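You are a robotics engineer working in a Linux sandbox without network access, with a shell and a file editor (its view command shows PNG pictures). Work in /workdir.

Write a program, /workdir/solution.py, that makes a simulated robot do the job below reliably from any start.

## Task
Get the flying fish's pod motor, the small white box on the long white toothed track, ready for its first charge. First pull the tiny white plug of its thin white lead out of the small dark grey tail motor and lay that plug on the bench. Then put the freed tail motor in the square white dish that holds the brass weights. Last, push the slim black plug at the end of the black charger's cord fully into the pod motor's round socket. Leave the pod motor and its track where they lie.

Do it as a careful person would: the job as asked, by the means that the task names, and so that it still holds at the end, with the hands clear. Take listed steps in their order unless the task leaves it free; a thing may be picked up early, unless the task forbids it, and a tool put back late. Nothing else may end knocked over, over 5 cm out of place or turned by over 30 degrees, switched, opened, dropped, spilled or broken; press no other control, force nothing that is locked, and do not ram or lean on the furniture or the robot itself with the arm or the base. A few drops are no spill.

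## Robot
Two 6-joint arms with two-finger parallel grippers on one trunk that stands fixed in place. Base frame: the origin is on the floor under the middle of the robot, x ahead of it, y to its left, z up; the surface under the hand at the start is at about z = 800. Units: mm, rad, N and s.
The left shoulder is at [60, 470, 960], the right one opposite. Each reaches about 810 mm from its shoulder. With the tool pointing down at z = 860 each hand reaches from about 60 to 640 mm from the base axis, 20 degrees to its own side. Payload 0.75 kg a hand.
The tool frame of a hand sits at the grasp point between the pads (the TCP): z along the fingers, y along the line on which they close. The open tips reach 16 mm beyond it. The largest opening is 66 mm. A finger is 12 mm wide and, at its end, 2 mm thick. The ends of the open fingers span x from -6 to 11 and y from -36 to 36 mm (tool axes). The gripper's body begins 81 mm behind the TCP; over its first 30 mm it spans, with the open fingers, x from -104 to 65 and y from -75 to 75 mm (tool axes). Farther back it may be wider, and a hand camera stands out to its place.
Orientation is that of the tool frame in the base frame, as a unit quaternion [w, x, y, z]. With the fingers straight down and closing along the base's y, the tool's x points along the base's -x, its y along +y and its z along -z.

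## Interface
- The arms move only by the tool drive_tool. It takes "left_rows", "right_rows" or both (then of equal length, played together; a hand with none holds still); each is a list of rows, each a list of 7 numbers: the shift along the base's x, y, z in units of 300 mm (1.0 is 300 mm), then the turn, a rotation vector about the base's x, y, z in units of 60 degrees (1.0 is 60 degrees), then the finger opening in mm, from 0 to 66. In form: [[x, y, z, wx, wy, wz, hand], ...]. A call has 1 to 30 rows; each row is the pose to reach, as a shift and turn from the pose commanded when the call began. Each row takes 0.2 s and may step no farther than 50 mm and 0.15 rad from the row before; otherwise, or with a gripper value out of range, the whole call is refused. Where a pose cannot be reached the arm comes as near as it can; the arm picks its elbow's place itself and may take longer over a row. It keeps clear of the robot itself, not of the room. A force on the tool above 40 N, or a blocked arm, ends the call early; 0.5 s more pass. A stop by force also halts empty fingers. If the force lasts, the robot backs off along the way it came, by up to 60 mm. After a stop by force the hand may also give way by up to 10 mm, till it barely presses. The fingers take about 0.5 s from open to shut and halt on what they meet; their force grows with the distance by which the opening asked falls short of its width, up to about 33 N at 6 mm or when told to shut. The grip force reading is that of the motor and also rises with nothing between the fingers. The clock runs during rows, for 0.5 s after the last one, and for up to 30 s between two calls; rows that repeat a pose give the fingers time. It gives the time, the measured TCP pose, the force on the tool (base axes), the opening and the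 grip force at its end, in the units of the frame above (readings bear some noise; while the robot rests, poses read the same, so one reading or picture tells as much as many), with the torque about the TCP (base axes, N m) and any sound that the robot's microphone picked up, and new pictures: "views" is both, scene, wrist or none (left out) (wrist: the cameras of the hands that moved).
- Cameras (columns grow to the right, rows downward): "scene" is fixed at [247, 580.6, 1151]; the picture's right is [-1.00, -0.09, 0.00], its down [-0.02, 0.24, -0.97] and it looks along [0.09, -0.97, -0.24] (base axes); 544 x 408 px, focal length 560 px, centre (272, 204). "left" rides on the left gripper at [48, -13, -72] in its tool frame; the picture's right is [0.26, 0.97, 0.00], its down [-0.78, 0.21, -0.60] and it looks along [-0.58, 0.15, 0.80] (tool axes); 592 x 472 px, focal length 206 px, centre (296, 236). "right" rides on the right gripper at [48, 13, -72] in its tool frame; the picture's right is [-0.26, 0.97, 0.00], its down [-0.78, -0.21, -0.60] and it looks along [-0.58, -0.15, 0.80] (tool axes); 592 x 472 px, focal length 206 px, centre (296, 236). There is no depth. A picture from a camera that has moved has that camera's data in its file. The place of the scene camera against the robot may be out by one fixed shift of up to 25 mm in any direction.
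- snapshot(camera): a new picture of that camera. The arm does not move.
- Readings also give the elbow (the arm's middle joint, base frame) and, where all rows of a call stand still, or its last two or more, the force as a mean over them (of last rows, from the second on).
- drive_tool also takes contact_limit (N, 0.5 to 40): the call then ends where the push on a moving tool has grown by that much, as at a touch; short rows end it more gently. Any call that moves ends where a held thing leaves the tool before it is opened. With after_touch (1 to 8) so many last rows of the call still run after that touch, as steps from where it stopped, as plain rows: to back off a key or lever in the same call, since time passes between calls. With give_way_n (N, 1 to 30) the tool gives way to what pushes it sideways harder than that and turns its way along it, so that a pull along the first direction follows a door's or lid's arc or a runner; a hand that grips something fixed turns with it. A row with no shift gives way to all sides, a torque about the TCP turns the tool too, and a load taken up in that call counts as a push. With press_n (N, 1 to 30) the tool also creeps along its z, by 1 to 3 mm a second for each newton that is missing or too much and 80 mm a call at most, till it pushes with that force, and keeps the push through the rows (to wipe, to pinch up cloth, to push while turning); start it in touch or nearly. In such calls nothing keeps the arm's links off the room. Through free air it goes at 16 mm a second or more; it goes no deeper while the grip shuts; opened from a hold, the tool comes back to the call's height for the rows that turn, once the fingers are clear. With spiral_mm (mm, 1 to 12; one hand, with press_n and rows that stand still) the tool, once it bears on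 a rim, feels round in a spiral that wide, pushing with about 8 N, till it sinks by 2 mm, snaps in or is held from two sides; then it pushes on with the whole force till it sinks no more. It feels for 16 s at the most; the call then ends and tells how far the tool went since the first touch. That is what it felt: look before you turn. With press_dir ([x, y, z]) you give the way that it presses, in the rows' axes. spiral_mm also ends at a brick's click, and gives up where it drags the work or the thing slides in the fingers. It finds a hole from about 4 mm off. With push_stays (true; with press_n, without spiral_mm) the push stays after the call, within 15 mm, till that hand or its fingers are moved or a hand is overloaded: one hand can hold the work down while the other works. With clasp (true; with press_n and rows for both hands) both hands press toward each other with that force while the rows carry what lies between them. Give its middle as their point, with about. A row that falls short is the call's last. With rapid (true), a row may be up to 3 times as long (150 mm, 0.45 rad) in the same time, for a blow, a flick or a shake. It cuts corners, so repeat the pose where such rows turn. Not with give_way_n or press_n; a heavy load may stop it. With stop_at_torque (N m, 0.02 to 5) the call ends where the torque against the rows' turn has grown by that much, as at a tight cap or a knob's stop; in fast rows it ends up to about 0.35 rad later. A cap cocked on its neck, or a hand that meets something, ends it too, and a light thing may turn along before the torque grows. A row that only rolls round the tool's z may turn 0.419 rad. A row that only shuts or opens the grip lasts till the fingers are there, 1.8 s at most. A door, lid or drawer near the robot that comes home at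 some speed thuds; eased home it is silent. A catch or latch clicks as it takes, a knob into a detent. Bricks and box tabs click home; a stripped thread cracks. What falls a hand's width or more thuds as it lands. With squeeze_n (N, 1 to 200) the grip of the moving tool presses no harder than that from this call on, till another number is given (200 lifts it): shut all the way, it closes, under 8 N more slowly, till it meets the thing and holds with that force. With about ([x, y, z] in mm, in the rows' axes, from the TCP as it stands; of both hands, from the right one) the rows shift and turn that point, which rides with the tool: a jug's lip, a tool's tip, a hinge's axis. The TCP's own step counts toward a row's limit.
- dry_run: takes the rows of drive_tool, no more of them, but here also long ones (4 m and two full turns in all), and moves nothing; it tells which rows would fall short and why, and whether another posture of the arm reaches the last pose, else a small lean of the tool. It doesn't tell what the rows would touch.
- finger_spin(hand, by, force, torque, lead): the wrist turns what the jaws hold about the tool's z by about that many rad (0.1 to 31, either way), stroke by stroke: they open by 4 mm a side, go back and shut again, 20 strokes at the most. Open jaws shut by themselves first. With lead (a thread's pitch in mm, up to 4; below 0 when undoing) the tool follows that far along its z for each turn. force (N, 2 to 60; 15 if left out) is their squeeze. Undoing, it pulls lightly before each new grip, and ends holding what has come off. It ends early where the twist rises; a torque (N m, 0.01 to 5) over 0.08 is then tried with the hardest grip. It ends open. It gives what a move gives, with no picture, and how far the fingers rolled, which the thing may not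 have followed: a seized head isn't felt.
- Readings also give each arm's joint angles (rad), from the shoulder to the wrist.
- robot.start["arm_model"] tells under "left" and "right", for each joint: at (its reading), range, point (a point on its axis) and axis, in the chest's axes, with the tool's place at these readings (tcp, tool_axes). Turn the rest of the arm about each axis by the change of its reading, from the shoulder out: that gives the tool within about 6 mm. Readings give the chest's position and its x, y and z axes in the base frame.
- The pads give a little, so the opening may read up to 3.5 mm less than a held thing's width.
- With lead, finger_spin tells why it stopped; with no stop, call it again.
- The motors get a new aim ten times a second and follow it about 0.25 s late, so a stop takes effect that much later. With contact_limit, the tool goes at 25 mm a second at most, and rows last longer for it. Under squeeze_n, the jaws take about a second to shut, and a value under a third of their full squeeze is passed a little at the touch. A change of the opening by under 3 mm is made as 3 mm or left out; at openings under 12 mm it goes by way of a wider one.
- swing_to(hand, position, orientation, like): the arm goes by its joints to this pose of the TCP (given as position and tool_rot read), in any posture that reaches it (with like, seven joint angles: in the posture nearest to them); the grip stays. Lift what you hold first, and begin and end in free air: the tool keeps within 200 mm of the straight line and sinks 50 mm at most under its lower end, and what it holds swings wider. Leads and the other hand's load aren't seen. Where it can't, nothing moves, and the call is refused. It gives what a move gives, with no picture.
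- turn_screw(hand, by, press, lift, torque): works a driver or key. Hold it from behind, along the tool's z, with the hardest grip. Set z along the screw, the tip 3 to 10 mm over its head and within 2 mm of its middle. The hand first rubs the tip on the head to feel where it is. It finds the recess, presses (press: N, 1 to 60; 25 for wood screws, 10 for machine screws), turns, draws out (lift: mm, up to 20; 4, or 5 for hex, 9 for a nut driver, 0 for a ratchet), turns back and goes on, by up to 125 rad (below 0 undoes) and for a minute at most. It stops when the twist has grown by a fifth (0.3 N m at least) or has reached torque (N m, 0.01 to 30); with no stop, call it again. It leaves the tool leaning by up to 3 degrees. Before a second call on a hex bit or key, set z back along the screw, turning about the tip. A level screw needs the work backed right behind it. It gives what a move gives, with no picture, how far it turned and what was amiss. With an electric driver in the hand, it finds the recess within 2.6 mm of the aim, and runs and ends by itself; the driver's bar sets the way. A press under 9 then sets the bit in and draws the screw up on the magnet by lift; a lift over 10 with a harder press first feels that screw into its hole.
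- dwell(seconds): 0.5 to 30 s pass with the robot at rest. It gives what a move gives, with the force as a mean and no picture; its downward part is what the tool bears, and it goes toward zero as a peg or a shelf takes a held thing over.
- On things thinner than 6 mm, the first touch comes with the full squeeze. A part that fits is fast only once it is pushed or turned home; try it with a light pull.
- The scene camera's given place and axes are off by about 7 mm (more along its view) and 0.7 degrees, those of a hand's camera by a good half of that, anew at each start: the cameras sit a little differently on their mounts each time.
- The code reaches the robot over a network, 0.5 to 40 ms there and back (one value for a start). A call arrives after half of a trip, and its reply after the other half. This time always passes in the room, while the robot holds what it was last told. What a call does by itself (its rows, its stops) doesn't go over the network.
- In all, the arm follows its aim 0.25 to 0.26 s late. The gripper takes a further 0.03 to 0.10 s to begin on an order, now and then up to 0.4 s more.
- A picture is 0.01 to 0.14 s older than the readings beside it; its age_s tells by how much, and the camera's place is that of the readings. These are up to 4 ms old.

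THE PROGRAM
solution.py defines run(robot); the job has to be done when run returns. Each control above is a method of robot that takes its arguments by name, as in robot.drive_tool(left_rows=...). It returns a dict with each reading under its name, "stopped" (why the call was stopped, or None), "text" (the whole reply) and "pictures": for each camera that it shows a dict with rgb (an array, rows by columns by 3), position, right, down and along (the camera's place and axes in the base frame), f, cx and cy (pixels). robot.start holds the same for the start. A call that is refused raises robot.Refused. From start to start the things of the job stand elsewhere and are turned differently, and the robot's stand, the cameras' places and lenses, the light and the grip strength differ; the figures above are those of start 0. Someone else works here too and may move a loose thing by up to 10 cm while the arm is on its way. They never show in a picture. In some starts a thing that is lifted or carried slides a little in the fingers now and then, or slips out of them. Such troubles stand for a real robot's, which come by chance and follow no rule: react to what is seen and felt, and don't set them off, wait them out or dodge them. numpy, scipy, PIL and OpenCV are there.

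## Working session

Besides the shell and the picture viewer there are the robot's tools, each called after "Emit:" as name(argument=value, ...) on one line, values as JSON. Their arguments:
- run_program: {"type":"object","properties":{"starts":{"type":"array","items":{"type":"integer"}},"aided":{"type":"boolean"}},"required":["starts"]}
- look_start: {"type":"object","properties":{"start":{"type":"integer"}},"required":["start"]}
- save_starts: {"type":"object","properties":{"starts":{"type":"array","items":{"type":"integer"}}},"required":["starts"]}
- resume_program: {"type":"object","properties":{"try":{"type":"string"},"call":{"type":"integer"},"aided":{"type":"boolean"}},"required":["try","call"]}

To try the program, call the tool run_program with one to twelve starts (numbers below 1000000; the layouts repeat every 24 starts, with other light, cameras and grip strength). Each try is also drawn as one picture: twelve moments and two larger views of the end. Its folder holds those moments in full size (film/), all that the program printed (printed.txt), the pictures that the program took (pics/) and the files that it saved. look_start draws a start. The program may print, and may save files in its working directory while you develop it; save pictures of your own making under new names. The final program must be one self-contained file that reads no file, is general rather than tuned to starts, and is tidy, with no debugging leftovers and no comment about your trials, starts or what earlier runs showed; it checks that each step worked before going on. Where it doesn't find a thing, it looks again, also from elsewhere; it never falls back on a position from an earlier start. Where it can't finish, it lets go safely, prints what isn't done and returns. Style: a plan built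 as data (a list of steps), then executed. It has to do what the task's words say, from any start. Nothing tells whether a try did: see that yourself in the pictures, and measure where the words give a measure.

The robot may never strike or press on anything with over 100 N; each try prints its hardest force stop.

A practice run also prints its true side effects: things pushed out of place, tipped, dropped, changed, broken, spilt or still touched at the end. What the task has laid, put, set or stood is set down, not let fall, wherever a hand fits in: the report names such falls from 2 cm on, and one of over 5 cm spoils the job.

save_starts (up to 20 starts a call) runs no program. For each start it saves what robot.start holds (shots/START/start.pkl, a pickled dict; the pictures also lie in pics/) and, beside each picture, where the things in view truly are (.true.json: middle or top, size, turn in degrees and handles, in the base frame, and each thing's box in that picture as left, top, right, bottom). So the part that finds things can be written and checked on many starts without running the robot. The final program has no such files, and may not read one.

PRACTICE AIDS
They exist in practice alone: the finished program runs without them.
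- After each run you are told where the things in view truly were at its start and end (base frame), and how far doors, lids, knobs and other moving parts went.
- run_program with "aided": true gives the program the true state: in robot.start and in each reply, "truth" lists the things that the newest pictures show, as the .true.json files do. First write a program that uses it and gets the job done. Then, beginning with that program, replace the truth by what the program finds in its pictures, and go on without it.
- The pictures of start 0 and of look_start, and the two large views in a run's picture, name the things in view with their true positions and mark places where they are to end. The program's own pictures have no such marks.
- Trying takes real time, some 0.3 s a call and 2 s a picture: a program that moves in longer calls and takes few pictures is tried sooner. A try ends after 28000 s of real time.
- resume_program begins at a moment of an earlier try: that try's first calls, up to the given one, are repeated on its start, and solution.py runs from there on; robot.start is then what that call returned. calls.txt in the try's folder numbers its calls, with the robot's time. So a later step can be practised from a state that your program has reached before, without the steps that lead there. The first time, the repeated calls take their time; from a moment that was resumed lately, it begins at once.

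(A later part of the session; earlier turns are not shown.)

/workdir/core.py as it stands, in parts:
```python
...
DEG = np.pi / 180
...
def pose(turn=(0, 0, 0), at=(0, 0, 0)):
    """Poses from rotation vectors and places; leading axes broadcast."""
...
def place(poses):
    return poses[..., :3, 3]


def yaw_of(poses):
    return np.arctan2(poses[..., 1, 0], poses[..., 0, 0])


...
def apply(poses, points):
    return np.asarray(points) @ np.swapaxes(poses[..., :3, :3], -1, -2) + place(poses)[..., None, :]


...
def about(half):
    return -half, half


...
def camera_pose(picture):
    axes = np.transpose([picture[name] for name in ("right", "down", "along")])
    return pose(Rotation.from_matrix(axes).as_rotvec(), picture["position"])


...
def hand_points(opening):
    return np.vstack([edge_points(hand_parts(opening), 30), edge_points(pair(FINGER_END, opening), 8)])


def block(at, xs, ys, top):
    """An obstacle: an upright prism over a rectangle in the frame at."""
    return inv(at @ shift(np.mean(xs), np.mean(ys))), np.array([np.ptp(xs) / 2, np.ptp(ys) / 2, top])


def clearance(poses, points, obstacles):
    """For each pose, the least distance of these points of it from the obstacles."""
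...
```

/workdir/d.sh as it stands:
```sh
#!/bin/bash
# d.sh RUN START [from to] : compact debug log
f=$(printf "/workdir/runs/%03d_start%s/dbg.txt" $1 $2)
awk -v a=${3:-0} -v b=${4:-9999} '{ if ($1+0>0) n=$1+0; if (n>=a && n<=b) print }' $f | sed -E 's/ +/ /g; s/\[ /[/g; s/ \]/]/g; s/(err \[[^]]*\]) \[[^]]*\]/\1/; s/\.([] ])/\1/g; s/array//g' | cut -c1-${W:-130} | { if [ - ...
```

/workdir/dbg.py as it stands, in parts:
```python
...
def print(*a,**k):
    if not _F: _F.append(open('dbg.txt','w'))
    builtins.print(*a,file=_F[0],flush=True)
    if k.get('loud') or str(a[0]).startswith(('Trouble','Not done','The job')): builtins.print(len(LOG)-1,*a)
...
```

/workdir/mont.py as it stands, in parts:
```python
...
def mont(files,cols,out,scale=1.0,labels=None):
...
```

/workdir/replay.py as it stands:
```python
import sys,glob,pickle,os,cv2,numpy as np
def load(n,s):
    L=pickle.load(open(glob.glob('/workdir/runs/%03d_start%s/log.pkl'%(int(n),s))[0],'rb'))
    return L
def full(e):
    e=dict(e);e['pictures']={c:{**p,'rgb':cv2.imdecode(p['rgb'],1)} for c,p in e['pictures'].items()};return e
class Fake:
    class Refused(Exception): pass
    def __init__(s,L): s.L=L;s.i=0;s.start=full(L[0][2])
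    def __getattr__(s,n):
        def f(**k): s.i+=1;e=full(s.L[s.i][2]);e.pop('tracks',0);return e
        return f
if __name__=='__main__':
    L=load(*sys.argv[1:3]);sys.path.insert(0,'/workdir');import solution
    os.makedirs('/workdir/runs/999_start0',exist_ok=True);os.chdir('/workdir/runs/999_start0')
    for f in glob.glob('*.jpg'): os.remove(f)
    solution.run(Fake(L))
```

```bash
cd /workdir; Q=1 W=150 ./d.sh 24 20 0 13; for s in 2 3 4 5 6 7; do grep -h "search charger" runs/022_start$s/dbg.txt | head -4 | awk '{printf "%s %s %s %s %s %s| ",$4,$5,$7,$8,$9,$10}' | sed 's/array(//g; s/[(),'"'"']//g'; echo; done;  for d in runs/023* runs/024*; do grep -h "search charger" $d/dbg.txt | head -4 | sed 's/array(//g; s/[(),'"'"']//g; s/search charger plug//; s/  */ /g' | tr '\n' '|'; echo; done
```

```text
== survey t 0.0
 2 look l
 search pod motor ('q0.48 s0.68 m12', ([528.1, 188.5, 828]), 105)
 search dish ('q0.76 s1.00 m0', ([493.1, 120.9, 800.3]), 106)
 search tail motor ('q0.57 s1.00 m0', ([483.7, -80 , 800.8]), -1)
 search charger plug ('q0.47 s1.00 m0', ([493.1, -130.3, 800]), 2)
 3 look r | tail d278 q0.60 s1.00 e14.8/3.4 m2
 search pod motor ('q0.39 s0.93 m0', ([508.4, 86.9, 799.9]), 107)
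 search dish ('q0.34 s0.93 m6', ([541.1, -69.9, 800]), 179)
 search tail motor ('q0.60 s1.00 m0', ([485.7, -76.6, 800]), -1)
 search charger plug ('q0.48 s1.00 m0', ([481.7, -75.9, 800]), -3)
 5 look l | dish d357 q0.61 s1.00 e1.9/0.3 m0
 search pod motor ('q0.84 s1.00 m4', ([347.3, 29 , 803.6]), -1)
 search dish ('q0.59 s1.00 m0', ([491.9, 119.6, 799.8]), 107)
 search tail motor ('q0.31 s1.00 m0', ([375.3, -24.8, 800.2]), 89)
 search charger plug ('q0.50 s1.00 m0', ([524.5, 177.3, 799.9]), -80)
 6 look r | tail d369 q0.57 s0.88 e3.3/0.3 m0
 search pod motor ('q0.86 s0.54 m1', ([348.6, 29 , 801.7]), 0)
 search dish ('q0.35 s0.56 m0', ([527.5, -106.4, 800.1]), -84)
 search tail motor ('q0.57 s0.88 m0', ([487.1, -76.2, 800]), -1)
 search charger plug ('q0.59 s1.00 m0', ([367 , -206.8, 800.2]), -1)
 8 look l | dish d263 q0.89 s0.65 e3.4/0.4 m0
 search charger plug ('q0.49 s1.00 m0', ([514.4, 174.8, 800]), -76)
 9 look r | tail d355 q0.59 s1.00 e3.1/0.4 m1
 search charger plug ('q0.54 s1.00 m0', ([502.1, -62.8, 800]), 3)
 11 look l | pod d271 q0.81 s1.00 e3.8/0.2 m2 | dish d352 q0.61 s0.80 e1.2/0.2 m1 | tail d332 q0.52 s0.74 e1.8/0.3 m1
 search charger plug ('q0.54 s0.81 m0', ([487.8, -99.4, 800]), -2)
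 12 look r
 search charger plug ('q0.48 s1.00 m0', ([345.3, -65.2, 799.7]), 6)
Trouble on the way to pull the lead's plug out of the tail motor and lay it on the bench: the charger plug is not where it was expected
== clear_hands t 65.1
q0.47 s1.00 [ 530.6 -109.5 800.| q0.70 s1.00 [ 417.5 -206.3 799.9]| q0.79 s1.00 [ 416.2 -205.1 800.| q0.74 s1.00 [ 418.8 -208.8 800.1]| 
q0.50 s1.00 [545.  242.1 800.| q0.38 s1.00 [ 500.5 -151.1 800.| q0.53 s1.00 [ 490.5 -157.5 800.| q0.67 s1.00 [ 367.6 -263.8 800.| 
q0.53 s1.00 [ 506.7 -136. | q0.47 s1.00 [481.  -79.9 800.| q0.77 s1.00 [ 366.6 -210.2 799.1]| q0.80 s1.00 [ 367.8 -210.9 800.2]| 
q0.45 s1.00 [545.7 231.9 799.9] -72| q0.59 s1.00 [ 494.9 -154.1 800.| q0.51 s1.00 [ 486.6 -152.2 800.| q0.66 s1.00 [ 368.5 -263.4 800.1]| 
q0.51 s1.00 [465.4 115.3 800.1] 80| q0.49 s1.00 [ 489.1 -134.8 800.| q0.56 s1.00 [ 482.5 -153.5 800.1]| q0.70 s1.00 [ 364.6 -263.8 800.1]| 
q0.53 s1.00 [543.  260.1 799.9]| q0.51 s1.00 [ 490.3 -127.6 800.| q0.65 s0.79 [564.9 244.  800.| q0.78 s1.00 [ 366.8 -256.9 800.| 
 q0.46 s1.00 m0 [544.2 238.1 799.9] -31| q0.43 s1.00 m0 [ 495.5 -150.4 800. ] 178| q0.41 s1.00 m0 [499.1 82.3 800. ] -87| q0.68 s1.00 m0 [ 369.7 -259.4 800. ] 0|
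 q0.60 s0.71 m0 [594.6 233.1 800. ] -72| q0.57 s1.00 m0 [ 494.7 -126.4 800. ] 178| q0.55 s0.75 m0 [ 488.2 -148.6 800. ] -173| q0.80 s1.00 m0 [ 373. -257.6 800. ] 0|
 q0.52 s1.00 m0 [550. 240.8 800. ] -31| q0.44 s1.00 m0 [ 478. -134.3 800. ] 177| q0.70 s0.76 m0 [563. 234.8 800. ] -24| q0.72 s1.00 m0 [ 355.1 -265.1 800. ] -2|
 q0.55 s1.00 m0 [561.2 253.2 799.9] -37| q0.47 s1.00 m0 [ 489.8 -148.7 800. ] 176| q0.54 s1.00 m0 [ 485.6 -147.3 800. ] -170| q0.76 s1.00 m0 [ 366.9 -256.2 800. ] -1|
 q0.52 s1.00 m0 [554.3 251.2 800. ] -30| q0.47 s1.00 m0 [ 494.5 -125.7 800. ] -180| q0.50 s1.00 m0 [512. 28.5 800. ] -95| q0.73 s1.00 m0 [ 371.9 -257.4 800.1] 0|
 q0.50 s1.00 m0 [544.7 254. 799.8] -33| q0.47 s1.00 m0 [ 489.4 -123.7 800. ] 173| q0.45 s1.00 m0 [515.2 92.1 800. ] -72| q0.73 s1.00 m0 [ 360.9 -258.2 800.1] -1|
 q0.48 s1.00 m0 [544.6 249.9 799.9] -30| q0.52 s1.00 m0 [ 493.9 -126. 800.1] 174| q0.52 s1.00 m0 [496.6 33.4 800. ] -89| q0.77 s1.00 m0 [ 361. -255. 800.] -1|
 q0.52 s1.00 m0 [556.8 240.4 800. ] -32| q0.54 s1.00 m0 [ 492.9 -131.8 800. ] 175| q0.55 s1.00 m0 [457.2 114.9 799.9] 69| q0.77 s1.00 m0 [ 366.2 -261.2 800. ] -1|
 q0.46 s1.00 m0 [ 495.2 -121.8 800.2] 174| q0.50 s1.00 m0 [ 485.1 -101.6 807.4] 175| q0.61 s1.00 m0 [ 371.4 -185.3 799.9] -3| q0.62 s1.00 m0 [ 353. -212.4 803.5] -3|
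 q0.48 s1.00 m0 [559.6 239.3 799.8] -30| q0.51 s1.00 m0 [545.3 -5.2 800. ] 108| q0.50 s1.00 m0 [ 492. -153. 800.] -1| q0.76 s1.00 m0 [ 372.5 -258.2 800. ] -1|
 q0.45 s1.00 m0 [522.9 238.8 800. ] -80| q0.47 s1.00 m0 [ 491.4 -390.1 800.1] -60| q0.53 s1.00 m0 [426.8 168.9 800. ] -87| q0.55 s1.00 m0 [ 360.2 -209.3 800.2] 0|
 q0.52 s1.00 m0 [552.5 240.5 799.9] -37| q0.53 s1.00 m0 [ 487.8 -133.1 800. ] 180| q0.50 s1.00 m0 [ 486. -157. 800.1] -170| q0.78 s1.00 m0 [ 368.2 -263.8 800. ] 0|
 q0.47 s1.00 m0 [ 493.1 -130.3 800. ] 2| q0.48 s1.00 m0 [481.7 -75.9 800. ] -3| q0.50 s1.00 m0 [524.5 177.3 799.9] -80| q0.59 s1.00 m0 [ 367. -206.8 800.2] -1|
 q0.52 s1.00 m0 [455.1 122.2 800.1] 93| q0.53 s1.00 m0 [ 493.6 -135. 800. ] 179| q0.75 s0.74 m0 [560.8 239.5 800. ] -24| q0.80 s1.00 m0 [ 371.9 -267.8 799.9] 0|
 q0.51 s1.00 m0 [564.5 241.6 799.7] -40| q0.53 s1.00 m0 [ 496.2 -134.9 800. ] 177| q0.47 s0.96 m0 [514.6 188.9 800. ] -19| q0.78 s1.00 m0 [ 369.1 -262.2 800. ] -2|
 q0.48 s1.00 m0 [528.2 239.2 799.9] -32| q0.51 s0.91 m4 [461.4 -50.2 800.1] -79| q0.47 s0.94 m0 [ 493. -164.2 800. ] -172| q0.70 s1.00 m0 [ 370.6 -268.6 800.1] 2|
```

```bash
cd /workdir; W=150 ./d.sh 24 22 84 165
```

```text
 84 mv l n1 t180 [368.6 -16.2 895.7] err [0.1 -0.4 0.7] F [1 2 -8] w 66.0
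 86 mv l n46 t191 [297.3 281.4 992.2] err [2.3 -0.5 7.2] F [11 -8 2] w 66.0
 88 mv r n30 t198 [475.3 5.5 897.3] err [-0.6 -0.1 2.3] F [-18 -22 -2] w 25.2
 89 mv r n2 t199 [475.6 5.3 855.3] err [-0.3 -0.2 -0.1] F [5 6 6] w 25.2
 90 look r | dish d161 q0.82 s0.59 e4.8/0.9 m1 | tail d211 q0.63 s0.70 e2.6/0.5 m9
 91 mv r n4 t202 [476.6 5.4 826.5] err [-0.2 -0.7 0.2] F [1 0 6] w 25.2
 92 look r | dish d133 q0.74 s0.53 e0.6/0.1 m0 | tail d196 q0.46 s0.70 e0.5/0.4 m1
 93 mv r n5 t205 [477.9 7.2 814.5] err [1 0.9 4.2] F [-4 -4 8] w 24.9
 94 mv r n2 t206 [478.6 8.2 814.6] err [1.7 1.9 4.2] F [2 2 10] w 24.9
 95 mv r n2 t207 [478.5 8 814.5] err [1.6 1.8 4.2] F [4 3 9] w 24.9
 96 mv r n2 t208 [478.3 7.8 814.4] err [1.4 1.6 4] F [8 8 11] w 24.9
 97 mv r n2 t210 [477.9 7.2 814.2] err [1 0.9 3.8] F [6 5 13] w 24.9
 98 mv r n2 t211 [477.7 7 814] err [0.8 0.7 3.7] F [18 18 17] w 24.9
 99 mv r n1 t212 [477.9 6.9 814.1] err [0.9 0.7 3.8] F [-15 -17 12] w 25.2
100 look r | dish d122 q0.67 s0.49 e1.1/0.4 m1 | tail d189 q0.38 s0.59 e0.7/0.5 m2 X
101 mv r n2 t214 [479.5 8.9 814] err [2.5 2.6 3.7] F [9 9 19] w 25.2
102 mv r n2 t215 [479.5 9 814] err [2.5 2.7 3.6] F [11 12 17] w 25.2
103 mv r n2 t216 [479.1 8.7 814] err [2.2 2.3 3.6] F [13 13 19] w 25.2
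104 mv r n2 t217 [477.6 6.8 814] err [0.7 0.4 3.6] F [13 12 19] w 25.2
105 mv r n2 t218 [477.6 6.7 814] err [0.6 0.4 3.6] F [-9 -11 17] w 25.2
106 mv r n2 t220 [478 7.8 814] err [1 1.4 3.6] F [2 2 22] w 25.2
107 mv r n2 t221 [479.3 9.1 813.8] err [2.3 2.7 3.4] F [12 13 26] w 25.2
108 look r | dish d123 q0.66 s0.49 e3.6/0.7 m7
109 mv r n1 t223 [477.7 6.9 813.2] err [0.6 0.3 2.9] F [-18 -21 19] w 25.2
110 mv r n1 t224 [478 7.4 813.2] err [0.9 0.8 2.8] F [1 0 24] w 25.2
111 mv r n2 t225 [478.9 8.6 813] err [1.8 2 2.7] F [12 13 28] w 25.2
112 mv r n2 t226 [478.9 8.8 813.1] err [1.8 2.2 2.8] F [12 12 24] w 25.2
113 mv r n2 t227 [478.7 8.4 813.3] err [1.5 1.8 2.9] F [-4 -7 19] w 24.9
114 mv r n2 t228 [477.5 7.6 813.4] err [0.4 1 3] F [-10 -12 20] w 24.9
115 mv r n2 t229 [477.6 7.9 813.1] err [0.5 1.3 2.8] F [12 12 28] w 24.9
116 look r | dish d121 q0.66 s0.49 e1.3/0.5 m1
117 mv r n1 t231 [477.4 7.3 812.9] err [0.2 0.5 2.5] F [10 7 30] w 24.9
118 mv r n1 t232 [477.4 7.3 813.1] err [0.2 0.5 2.7] F [-17 -19 23] w 24.9
119 mv r n1 t233 [477.4 7.3 813.1] err [0.2 0.6 2.8] F [-14 -17 27] w 24.9
 ! 120 stopped in row 2 (right hand): the force on the tool passed its limit at 40 N (the readings are from after the stop); the commanded pose is now
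Trouble on the way to put the tail motor in the dish: a move was stopped: stopped in row 2 (right hand): the force on the tool passed its limit at 40 
== clear_hands t 234.1
121 fingers r 39 -> 39.0 0.1 [477.8 8 814.3] F [-7 -8 0]
122 mv r n5 t237 [476.6 6.1 827.8] err [-1.2 -1.8 -11.5] F [1 1 -8] w 39.0
123 mv r n3 t238 [470 -9 855.6] err [-1.4 -4.6 -5.1] F [18 22 -4] w 39.0
124 mv r n2 t240 [471.8 -8.2 897] err [1.8 0.7 2] F [-3 -2 -10] w 39.0
126 mv r n29 t247 [294.8 -283.1 986.5] err [-0.2 -1 1.5] F [10 9 4] w 39.0
== survey t 247.0
== make_room t 247.0
127 mv r n26 t253 [479.3 -107.8 874.2] err [-2.9 -5.4 -20.8] F [-12 -7 4] w 66.0
128 mv r n2 t254 [484.8 -102.3 893.2] err [2.7 0.1 4.2] F [-4 -0 -8] w 66.0
129 look r | dish d225 q0.93 s1.00 e11.9/2.4 m1 | pod d266 q0.73 s1.00 e2.9/0.6 m1 | tail d212 q0.67 s0.64 e3.2/0.5 m3
 weights [[-0.7, 19.0], [-21.6, -1.7], [18.7, -21.6]]
== shift_weight t 254.8
130 mv r n12 t260 [478.5 15.1 897.1] err [2.3 5.1 2.1] F [-18 -23 -2] w 24.3
131 mv r n2 t261 [481 13 857.8] err [4.8 2.9 2.5] F [4 7 6] w 24.3
132 look r | dish d164 q0.85 s0.53 e1.4/0.3 m0 | tail d220 q0.61 s0.71 e1.0/0.8 m3
133 mv r n4 t264 [477.8 9.7 825.9] err [0.2 -1.2 -0.4] F [4 4 5] w 24.3
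134 look r | dish d133 q0.73 s0.52 e0.2/0.2 m0 | tail d198 q0.46 s0.68 e0.8/0.4 m1
135 mv r n4 t267 [478.6 10.7 814.6] err [0.6 -0.4 4.3] F [-8 -9 8] w 24.3
136 mv r n2 t268 [479.6 13.6 814.8] err [1.6 2.5 4.5] F [-16 -17 8] w 24.3
137 mv r n2 t269 [480.1 14.1 814.5] err [2.1 3 4.2] F [12 12 12] w 24.3
138 mv r n2 t270 [479.6 13.4 814.6] err [1.6 2.3 4.3] F [18 20 12] w 24.3
139 mv r n2 t272 [478.9 12.7 814.3] err [0.9 1.6 4] F [6 9 13] w 24.3
140 mv r n2 t273 [478.4 11.9 814.4] err [0.5 0.8 4.1] F [3 4 13] w 24.3
141 mv r n2 t274 [478.5 11.8 814.3] err [0.5 0.6 4] F [-8 -7 17] w 24.3
142 look r | dish d123 q0.68 s0.50 e2.4/0.5 m3
143 mv r n2 t276 [479.9 12.2 813.8] err [1.6 0.7 3.4] F [-16 -18 18] w 24.3
144 mv r n2 t277 [480.2 12.6 813.8] err [1.9 1.1 3.5] F [-4 -5 20] w 24.3
145 mv r n2 t278 [480.2 12.6 813.7] err [1.9 1.1 3.4] F [17 17 23] w 24.3
146 mv r n2 t279 [480 12.5 813.7] err [1.6 1 3.4] F [20 21 23] w 24.3
147 mv r n2 t281 [479.4 12.1 813.7] err [1.1 0.6 3.4] F [16 16 23] w 24.3
148 mv r n2 t282 [479 11.6 813.6] err [0.6 0.2 3.3] F [1 -1 22] w 24.3
149 mv r n2 t283 [478.6 11.4 813.5] err [0.3 -0.1 3.2] F [-13 -16 22] w 24.3
150 look r | dish d122 q0.67 s0.50 e1.5/0.3 m3
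 ! 151 stopped in row 3 (right hand): the force on the tool passed its limit at 40 N (the readings are from after the stop); the commanded pose is now
152 mv r n2 t286 [480.2 12.8 813.8] err [1.5 1.1 3.5] F [7 7 15] w 24.3
153 mv r n2 t287 [480.2 12.6 813.8] err [1.5 0.9 3.5] F [13 13 15] w 24.3
154 mv r n2 t288 [479.8 12.4 813.8] err [1.1 0.7 3.5] F [18 20 16] w 24.3
155 mv r n2 t289 [479.2 11.8 814.1] err [0.5 0.1 3.8] F [-8 -10 13] w 24.3
156 mv r n2 t290 [478.4 11.1 813.9] err [-0.2 -0.6 3.6] F [-13 -15 16] w 24.3
157 mv r n2 t292 [478.5 11.3 813.8] err [-0.2 -0.5 3.5] F [1 -1 23] w 24.3
158 look r | dish d122 q0.67 s0.50 e1.2/0.3 m1
159 mv r n2 t294 [479.4 11.8 813.5] err [0.5 -0.1 3.2] F [-5 -8 24] w 24.3
160 mv r n2 t295 [480.7 13.9 813.5] err [1.9 2 3.2] F [4 3 26] w 24.3
161 mv r n2 t296 [480.6 14.1 813.5] err [1.7 2.2 3.2] F [2 2 24] w 24.3
162 mv r n2 t297 [480.4 13.9 813.4] err [1.5 2 3.1] F [13 15 26] w 24.3
163 mv r n2 t298 [479.3 12.8 813.3] err [0.5 0.8 3] F [10 7 25] w 24.3
 ! 164 stopped in row 3 (right hand): the force on the tool passed its limit at 40 N (the readings are from after the stop); the commanded pose is now
Trouble on the way to put the tail motor in the dish: a move was stopped: stopped in row 3 (right hand): the force on the tool passed its limit at 40 
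== clear_hands t 299.5
165 fingers r 38 -> 38.1 0.1 [478.9 12.5 814.8] F [-10 -10 -1]
```

```bash
cd /workdir; cat sh.py; W=150 ./d.sh 24 22 78 84 | grep -v " mv "; python3 sh.py 24 22 92,100,129,142
```

```text
import sys,glob
from mont import *
d=glob.glob('runs/%03d_start%s'%(int(sys.argv[1]),sys.argv[2]))[0];F=sorted(glob.glob(d+'/o*.jpg'))
if len(sys.argv)>3:
    a=sys.argv[3]
    if '-' in a: lo,hi=map(int,a.split('-'));F=[f for f in F if lo<=int(f[-7:-4])<=hi]
    else: F=[f for f in F if int(f[-7:-4]) in map(int,a.split(','))]
n=len(F);c=2 if n<=4 else 3 if n<=9 else 4
mont(F[:16],c,'v/a.png',min(1,1600/c/800))
 83 look l | dish d217 q0.81 s1.00 e5.1/0.4 m2 | pod d186 q0.86 s0.99 e2.3/0.4 m4 | tail d227 q0.60 s0.76 e0.5/0.6 m1
 weights [[19.7, -19.9], [-20.3, -0.3], [-0.5, 20.0]]
== shift_weight t 176.9
```

View /workdir/v/a.png

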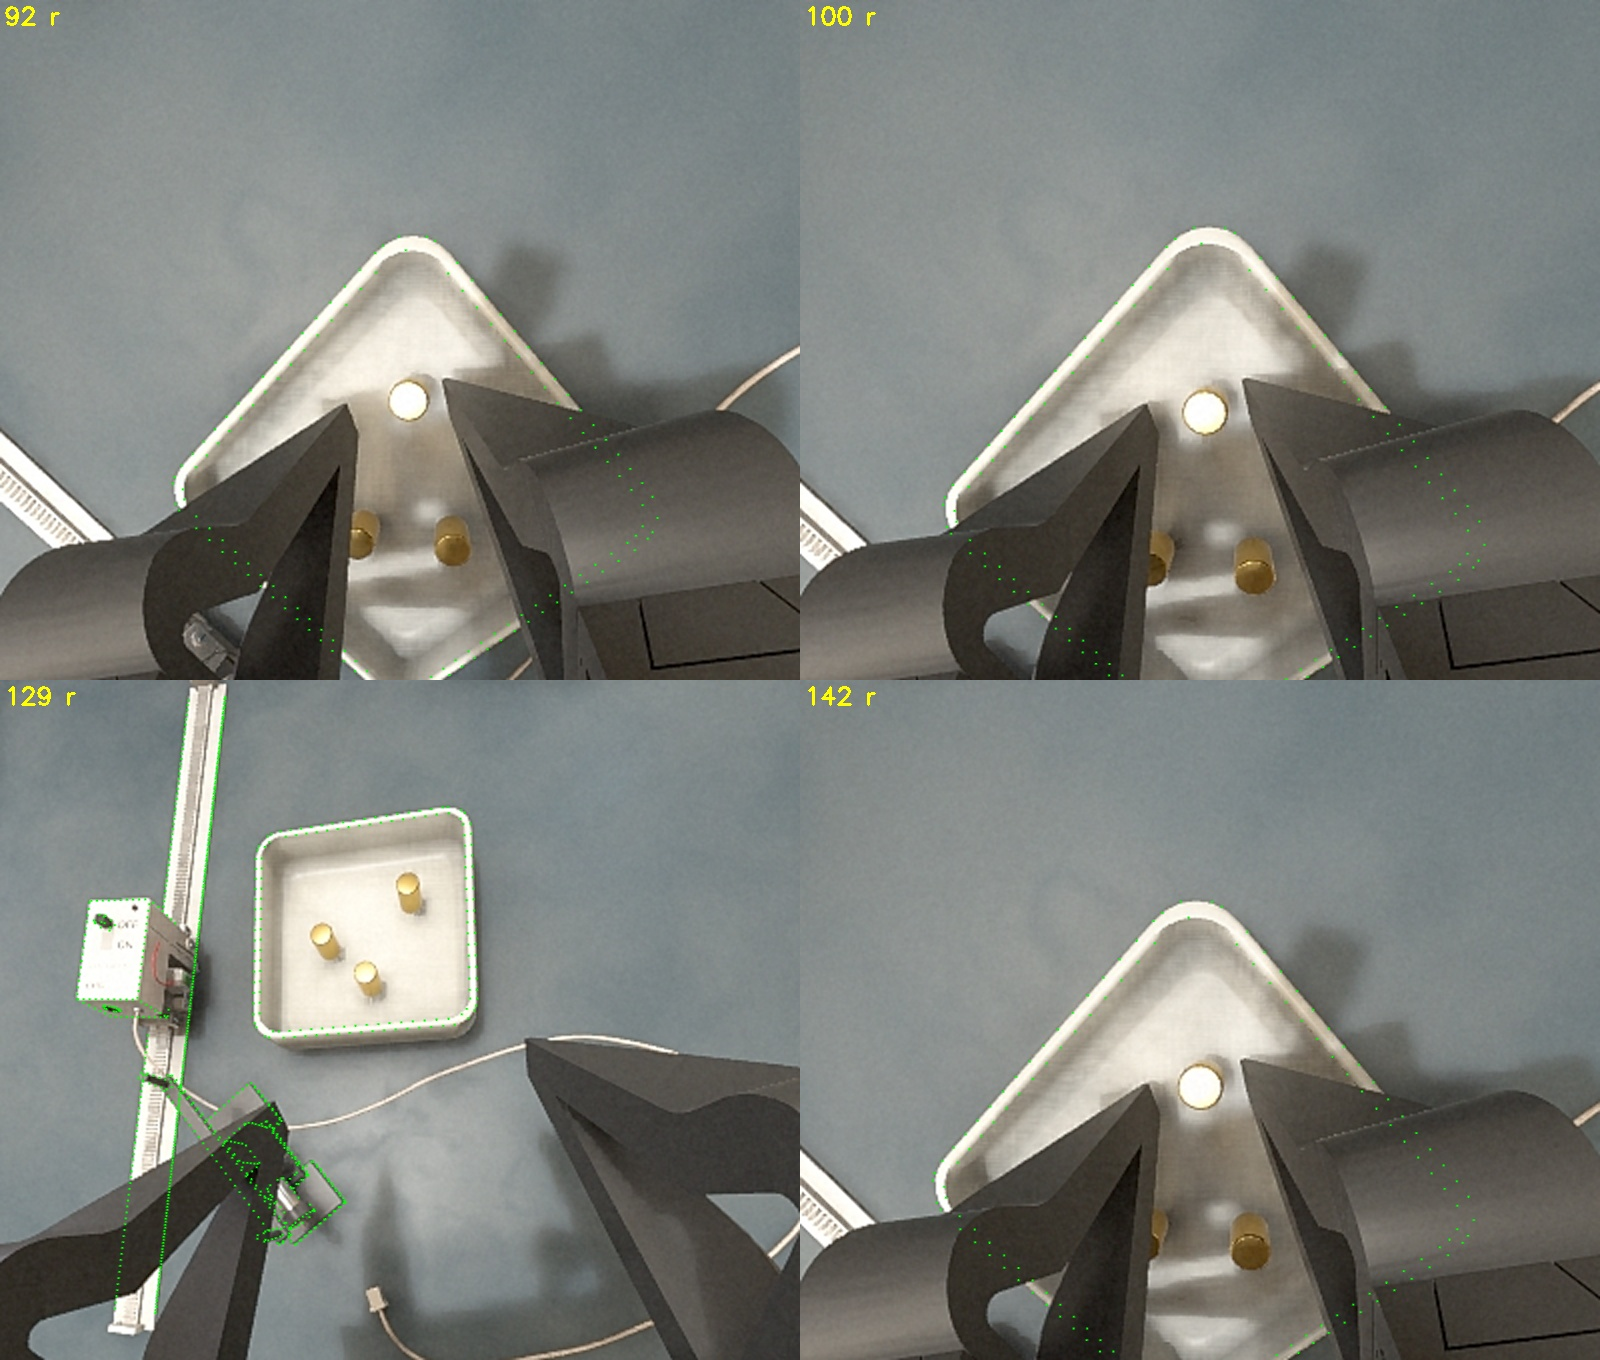

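```bash
cd /workdir; cat zm.py; cat > t13.py <<'E'
from zm import *
np.set_printoptions(precision=1,suppress=True,linewidth=200)
L=load(24,22)
for i in (83,90,92,100,129,142):
    for t in L[i][2]['tracks']:
        print(i,t['name'],place(t['cam']@t['at']),round(yaw_of(t['cam']@t['at'])/DEG))
tool=L[100][2]['tracks'][0]['tool'];t=[t for t in L[92][2]['tracks'] if t['name']=='tail motor'][0];m=t['cam']@t['at']
print('lean',np.degrees(np.arccos(-tool[2,2])),'heading',np.degrees(np.arctan2(tool[1,2],tool[0,2])))
print('pins in tool',apply(inv(tool)@m,[(0,36.7,58.4),(0,-36.7,58.4),(0,0,44)]))
print('clear',clearance(tool[None],hand_points(24),[block(m,about(16),about(42),57)]))
E
python3 t13.py; ls runs/024_start22/film; python3 -c "
from mont import *
import glob
F=sorted(glob.glob('runs/024_start22/film/*'));mont(F[6:10],2,'v/a.png',1.4)"
```

```text
import sys,pickle
from core import *
from replay import load,full
def views(run,start,name='tail motor',ids=None):
    L=load(str(run),str(start));out=[]
    for i,(n,kw,e) in enumerate(L):
        for t in e.get('tracks',[]):
            if t['name']==name and t['at'] is not None and (ids is None or i in ids):
                v=View(full(e)['pictures'][t['side']]);v.free=np.unpackbits(t['free'])[:v.grey.size].reshape(v.grey.shape).astype('f4');out.append((i,v,t))
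    return out
def crop(v,at,shape=None,half=70,z=5,c=(0,0,25),gam=.6):
    p=v.project(apply(at,[c]))[0].round().astype(int);x,y=np.clip(p-half,0,np.array(v.grey.shape[::-1])-2*half)
    o=cv2.resize(v.rgb[y:y+2*half,x:x+2*half,::-1],None,fx=z,fy=z,interpolation=cv2.INTER_CUBIC);o=(255*(np.clip(o,0,255)/255)**gam).astype('u1')
    if shape is not None:
        for q in v.edges(shape,at)[1]:
            if abs(q).max()<2000: cv2.circle(o,tuple((((q-(x,y)+.5)*z-.5)*8).round().astype(int).tolist()),6,(0,255,0),-1,cv2.LINE_AA,3)
    return o
def tile(ims,c,f='v/a.png'):
    ims=list(ims);ims+=[0*ims[0]]*(-len(ims)%c);cv2.imwrite(f,np.vstack([np.hstack(ims[i:i+c]) for i in range(0,len(ims),c)]))
if __name__=='__main__':
    V=views(17,0,ids=(14,18,22,27,31,35))
    tile([crop(v,t['at'],half=65) for i,v,t in V],3)
83 dish [454.3 -16.2 797. ] 93
83 pod motor [351.  -28.1 801.9] 0
83 tail motor [ 415.3 -116.5  799.5] 43
90 dish [458.8 -11.8 803. ] 92
90 tail motor [ 413.1 -116.3  801.6] 43
92 dish [458.1 -14.3 799.3] 93
92 tail motor [ 414.3 -116.   800. ] 43
100 dish [458.9 -13.7 799.7] 93
100 tail motor [ 413.9 -116.1  800.6] 43
129 dish [447.  -11.1 799. ] 95
129 pod motor [350.3 -29.  800.2] -1
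129 tail motor [ 415.  -118.6  801.9] 43
142 dish [458.7  -6.8 799.8] 94
lean 20.301362226668136 heading 61.64577911421312
pins in tool [[ -99.5  -33.6  -71.3]
 [-123.2   35.6  -78.3]
 [-116.2    0.7  -61.2]]
clear [33.5]
00_0s.png
01_57s.png
02_76s.png
03_104s.png
04_123s.png
05_154s.png
06_186s.png
07_231s.png
08_275s.png
09_339s.png
10_399s.png
11_470s.png
```

View /workdir/v/a.png

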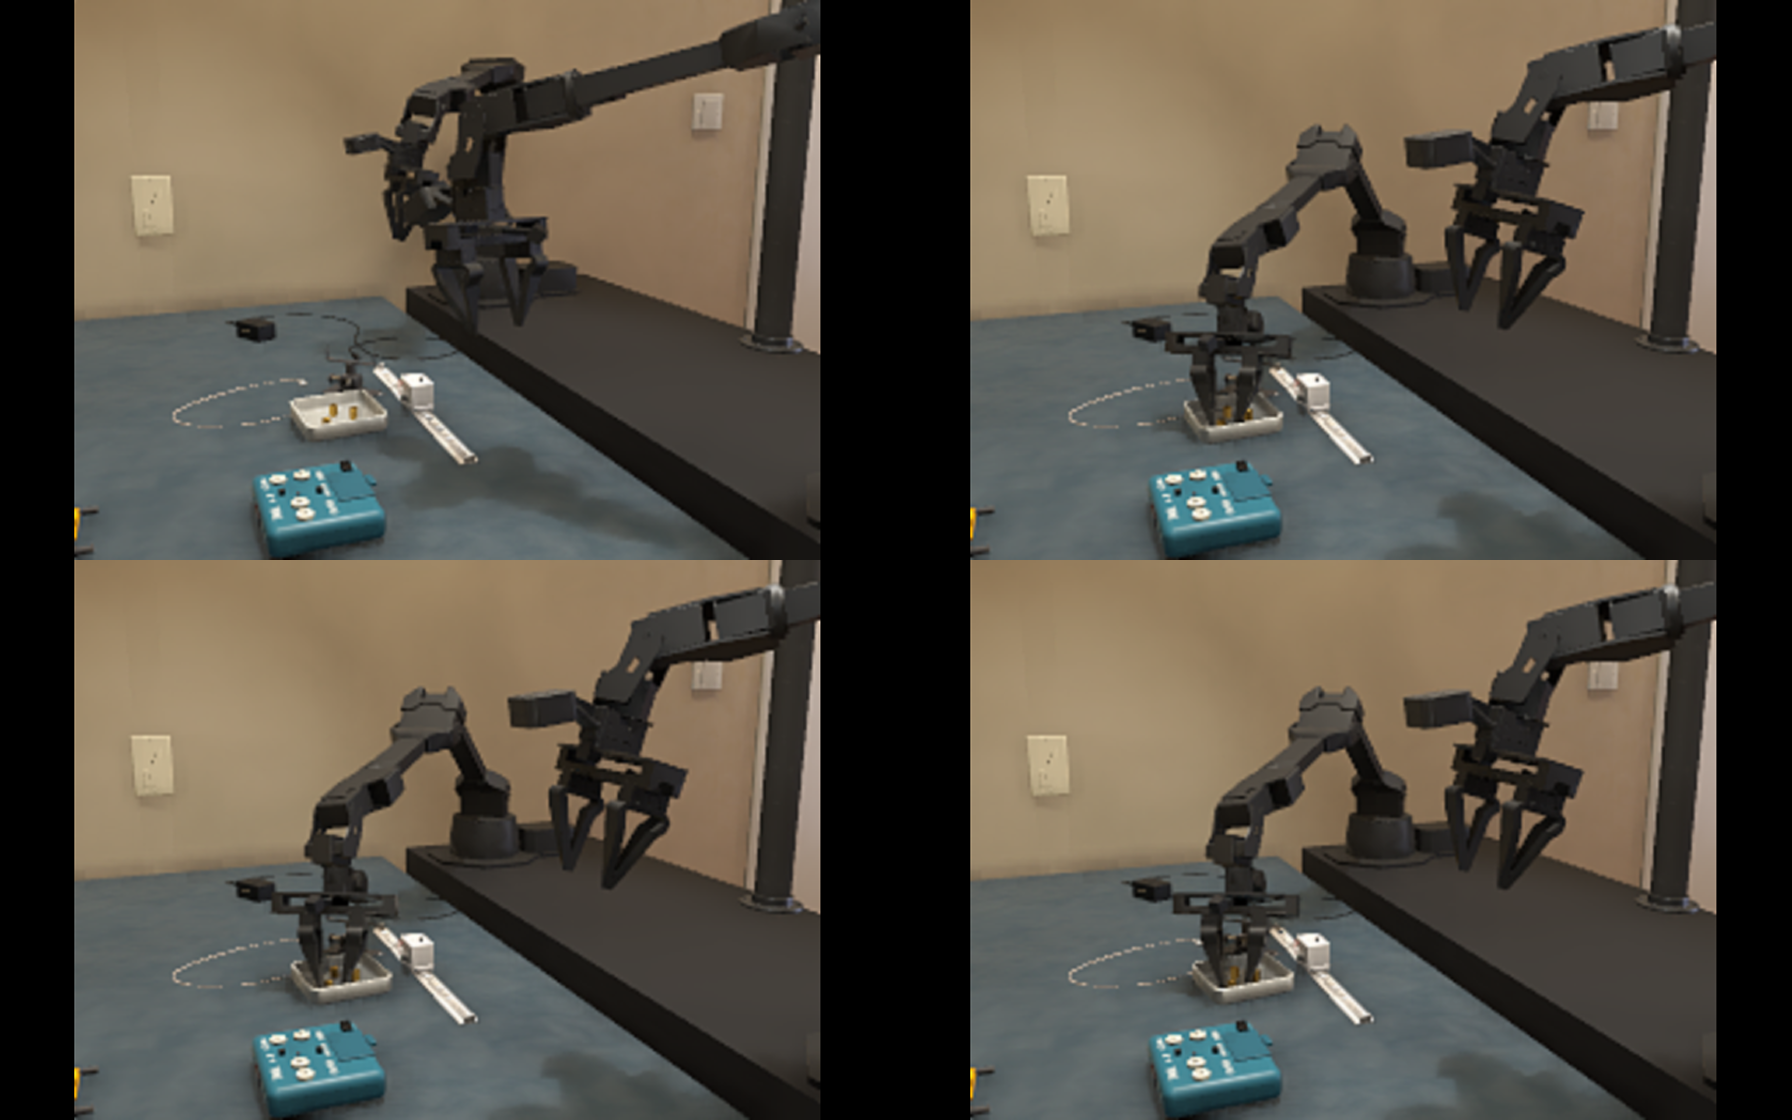

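```bash
cd /workdir; W=150 ./d.sh 24 22 0 78 | grep -v search | grep -E "look r|fingers|==" | cut -c1-130; tail -6 runs/024_start22/dbg.txt; cat >> t13.py <<'E'
for s in range(14,24):
    L=load(24,s);o=[]
    for side in ('left','right'):
        ts=[t for n,k,e in L for t in e.get('tracks',[]) if t['side']==side]
        o.append(place(inv(ts[-1]['tool'])@ts[-1]['cam']))
        st=L[0][2];w,x,y,z=st[side+'_tool_rot'];o.append(place(inv(pose(Rotation.from_quat([x,y,z,w]).as_rotvec(),st[side+'_position']))@camera_pose(st['pictures'][side])))
    print(s,*o,st['pictures']['right']['f'])
E
python3 t13.py | tail -10
```

```text
== survey t 0.0
 3 look r | tail d267 q0.65 s1.00 e20.7/7.6 m5
 6 look r | pod d338 q0.85 s0.89 e11.0/1.0 m6 | dish d382 q0.74 s0.99 e1.1/0.4 m1 | tail d356 q0.56 s0.71 e5.2/0.4 m2
== stage t 43.1
 10 look r | tail d158 q0.69 s1.00 e9.6/1.2 m7 | pod d254 q0.66 s0.62 e1.9/1.0 m7
 12 look r | tail d158 q0.65 s1.00 e0.5/0.4 m1 | pod d247 q0.68 s0.64 e1.0/0.4 m3
 14 look r | tail d130 q0.62 s1.00 e0.5/0.3 m1
 16 look r | tail d118 q0.66 s1.00 e0.5/0.1 m0
 17 fingers r 0 -> 21.0 33.2 [491.5 -131.8 816.4] F [-10 -6 4]
 20 look r | tail d117 q0.65 s0.91 e2.8/1.2 m6
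 26 fingers r 40 -> 40.2 0.0 [414.7 -110.2 817.1] F [-9 -6 3]
 29 look r | tail d179 q0.59 s1.00 e1.6/0.8 m0 | dish d202 q0.85 s0.78 e3.5/0.6 m2
== unplug t 92.0
 33 look r | tail d211 q0.61 s0.84 e2.3/1.1 m2 | char d231 q0.68 s1.00 e2.6/1.0 m1
 44 fingers l 0 -> 21.0 32.8 [414.7 -113 817.8] F [-1 -1 5]
 49 look r | tail d169 q0.61 s0.76 e0.9/1.2 m2
 51 look r | tail d138 q0.65 s0.75 e1.7/0.5 m1
 59 look r | tail d124 q0.60 s0.72 e1.1/0.5 m1
 60 fingers r 0 -> 3.9 32.6 [441.4 -140.1 812.2] F [7 1 2]
 65 fingers r 22 -> 21.3 0.1 [468.2 -164.3 811.7] F [4 4 8]
 74 fingers l 40 -> 40.2 0.0 [415.7 -115.6 814.2] F [-1 1 5]
== survey t 164.5
== make_room t 164.5
Not done: push the charger's plug into the pod motor's socket
est pod motor [358.9 -27.1 800. ] -2.7
est dish [452.2  -0.9 799.5] 96.3
est tail motor [ 419.6 -118.8  800.9] 40.6
est charger plug [ 369.1 -262.4  799.8] -0.7
offsets [array([-0.3,  0.9, -1.3, -1.7,  1.5,  1.4]), array([-2.9, -0.5, -0.4,  2.4,  2.6,  4.1])] calls 268 real 523
14 [ 49.9 -13.6 -75.3] [ 48.3 -13.4 -72.3] [ 51.1  11.3 -75.2] [ 48.2  12.8 -72.3] 206.5
15 [ 44.7 -12.5 -71.1] [ 48.2 -11.9 -72.2] [ 51.9  16.1 -70.3] [ 48.3  13.1 -72.2] 206.5
16 [ 51.8 -15.6 -72.4] [ 48.1 -13.6 -72.5] [ 46.6  14.1 -74.3] [ 48.5  12.6 -72.6] 206.5
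17 [ 52.7 -14.3 -76. ] [ 47.7 -12.9 -72.6] [ 49.6   9.9 -71.6] [ 48.4  12.7 -72.4] 206.5
18 [ 48.2 -11.8 -73.9] [ 48.3 -13.1 -72.3] [ 42.5  18.6 -69.5] [ 48.6  13.  -72.2] 206.5
19 [ 48.3  -9.2 -71.5] [ 47.8 -12.9 -72.7] [ 44.1  10.9 -72.5] [ 48.8  12.9 -72.3] 206.5
20 [ 46.8 -11.3 -73.3] [ 48.7 -13.2 -72.2] [ 53.1  13.5 -71.5] [ 48.2  13.1 -72.6] 206.5
21 [ 43.6 -16.  -67.6] [ 48.1 -13.2 -72.8] [ 49.4   8.  -74.5] [ 48.3  12.8 -72.3] 206.5
22 [ 45.8 -11.6 -71.4] [ 48.4 -13.3 -72.6] [ 50.6   9.9 -73.9] [ 48.2  12.6 -72.4] 206.5
23 [ 46.1 -12.9 -66.3] [ 48.5 -12.4 -72.5] [ 49.  15. -75.] [ 48.3  13.  -72.4] 206.5
```

```bash
cd /workdir; W=150 ./d.sh 24 22 20 27; W=150 ./d.sh 24 22 50 76; for s in 14 15 16 17 18 19 21 22 23; do grep -E "fingers r (22|0) " runs/024_start$s/dbg.txt | sed -E 's/.*fingers r ([0-9]+) -> +([0-9.]+) .* ([0-9.]+) *\] F.*/\1:\2@\3/' | tr '\n' ' '; echo; done; python3 sh.py 24 22 16,29,59,3
```

```text
 20 look r | tail d117 q0.65 s0.91 e2.8/1.2 m6
 21 mv r n5 t82 [416.1 -111.9 820.7] err [-0.1 3.6 2.8] F [-17 -13 1] w 21.0
 22 mv r n3 t84 [415.5 -111.9 817.6] err [-0.8 3.6 2.2] F [-2 -2 4] w 21.0
 23 mv r n2 t85 [415.1 -112.2 816.6] err [-1.1 3.2 3.8] F [-1 -0 6] w 21.0
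 24 mv r n3 t86 [415.5 -111.9 816.5] err [-0.8 3.5 6.1] F [2 1 8] w 21.0
 25 mv r n1 t87 [415 -110 817.2] err [-0.4 1.9 0.7] F [-0 1 3] w 21.0
 26 fingers r 40 -> 40.2 0.0 [414.7 -110.2 817.1] F [-9 -6 3]
 27 mv r n5 t90 [416.3 -108.8 844.1] err [1.6 1.4 2] F [5 4 -7] w 40.2
 50 mv r n5 t130 [447.4 -148 824.1] err [-0.2 -0.7 0.1] F [4 -0 5] w 26.1
 51 look r | tail d138 q0.65 s0.75 e1.7/0.5 m1
 52 mv r n4 t133 [443 -141.9 812.5] err [1.5 -0.8 2.1] F [16 4 11] w 26.7
 53 mv r n1 t134 [443.1 -142 812.5] err [1.5 -0.9 2.1] F [5 -2 12] w 26.4
 54 mv r n1 t135 [443.2 -141.8 812.4] err [1.7 -0.8 2.1] F [16 2 14] w 26.7
 55 mv r n1 t136 [443 -142 812.4] err [1.5 -0.9 2.1] F [12 -1 15] w 26.4
 56 mv r n1 t137 [443.1 -141.6 812.2] err [1.6 -0.5 1.9] F [-3 -10 16] w 27.3
 57 mv r n1 t138 [442.8 -142.1 812.2] err [1.3 -1 1.8] F [-16 -13 14] w 26.4
 58 mv r n1 t139 [442.7 -140.2 812.7] err [1.2 0.9 2.4] F [21 7 -4] w 26.1
 59 look r | tail d124 q0.60 s0.72 e1.1/0.5 m1
 60 fingers r 0 -> 3.9 32.6 [441.4 -140.1 812.2] F [7 1 2]
 ! 61 None ['heard: pop']
 61 mv r n12 t145 [461.3 -160.5 811.7] err [-3.8 5.2 -0.1] F [-21 -7 5] w 3.9
 62 mv r n3 t146 [465.2 -165.6 811.6] err [0 0.1 -0.2] F [-21 -8 5] w 3.9
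 63 mv r n3 t148 [466.2 -165.3 811.6] err [1 0.3 6.6] F [7 2 13] w 4.2
 64 mv r n1 t148 [466.2 -165.4 811.6] err [0 -0.1 -0] F [3 2 10] w 4.2
 65 fingers r 22 -> 21.3 0.1 [468.2 -164.3 811.7] F [4 4 8]
 66 mv r n5 t152 [466.7 -167.5 831.1] err [-1.6 -3.2 -5.6] F [-4 -1 -9] w 22.2
 67 mv r n3 t153 [481.8 -183.1 860.7] err [2.4 -1.6 0.2] F [-4 -1 -8] w 22.2
 68 mv l n2 t154 [415 -113.7 816.9] err [0.9 -0.7 -2.2] F [13 -26 -4] w 21.0
 69 mv l n1 t155 [414.8 -113.8 816.8] err [0.7 -0.7 0.3] F [9 -20 -4] w 21.0
 70 mv l n1 t156 [415.1 -114.6 817.5] err [1 -1.5 3.4] F [11 -20 -2] w 21.0
 71 mv l n3 t157 [415.3 -115.6 815.8] err [1.1 -2.6 4.2] F [6 -10 7] w 21.0
 72 mv l n3 t158 [415.7 -116.2 815.5] err [1.6 -3.2 6.5] F [5 -11 8] w 21.0
 73 mv l n1 t159 [416 -116.2 816] err [0.3 0 0.5] F [0 -1 6] w 21.0
 74 fingers l 40 -> 40.2 0.0 [415.7 -115.6 814.2] F [-1 1 5]
 75 mv l n5 t162 [416.2 -115.3 830.8] err [0.6 0.2 -8.4] F [-1 1 -9] w 40.2
 76 mv l n3 t164 [405.8 -105.1 867.9] err [2.5 -3.5 7.6] F [14 -26 -3] w 40.2
0:21.1@816.7 0:6.1@812.3 22:21.8@805.9 0:9.5@810.1 0:21.1@815.3 0:7.5@803.2 
0:21.2@816.7 0:6.1@814.1 22:21.2@804.9 0:21.2@817.8 0:0.0@812.8 0:7.5@802. 
0:21.1@816.3 0:6.1@811.1 22:21.8@805.5 0:7.7@803.9 
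0:21.1@817.2 0:6.0@814.2 22:21.8@807.7 0:21.1@816.3 0:7.5@803.2 0:7.4@808.9 
0:21.1@818.2 0:10.7@811.9 0:6.0@811. 22:21.9@805.4 0:7.7@803.5 
0:21.0@817.6 0:6.1@812.2 22:21.6@807.9 0:9.2@809.8 0:21.2@814.2 0:7.6@802.7 
0:21.1@818.4 0:5.9@811.8 22:21.4@804.9 0:7.3@804.3 0:7.6@803.8 
0:21.0@816.4 0:3.9@812.2 22:21.3@811.7 
0:21.2@815.9 0:6.1@813.3 22:21.8@806.4 0:9.5@810.1 0:21.2@815.9 0:7.7@805.2 
```

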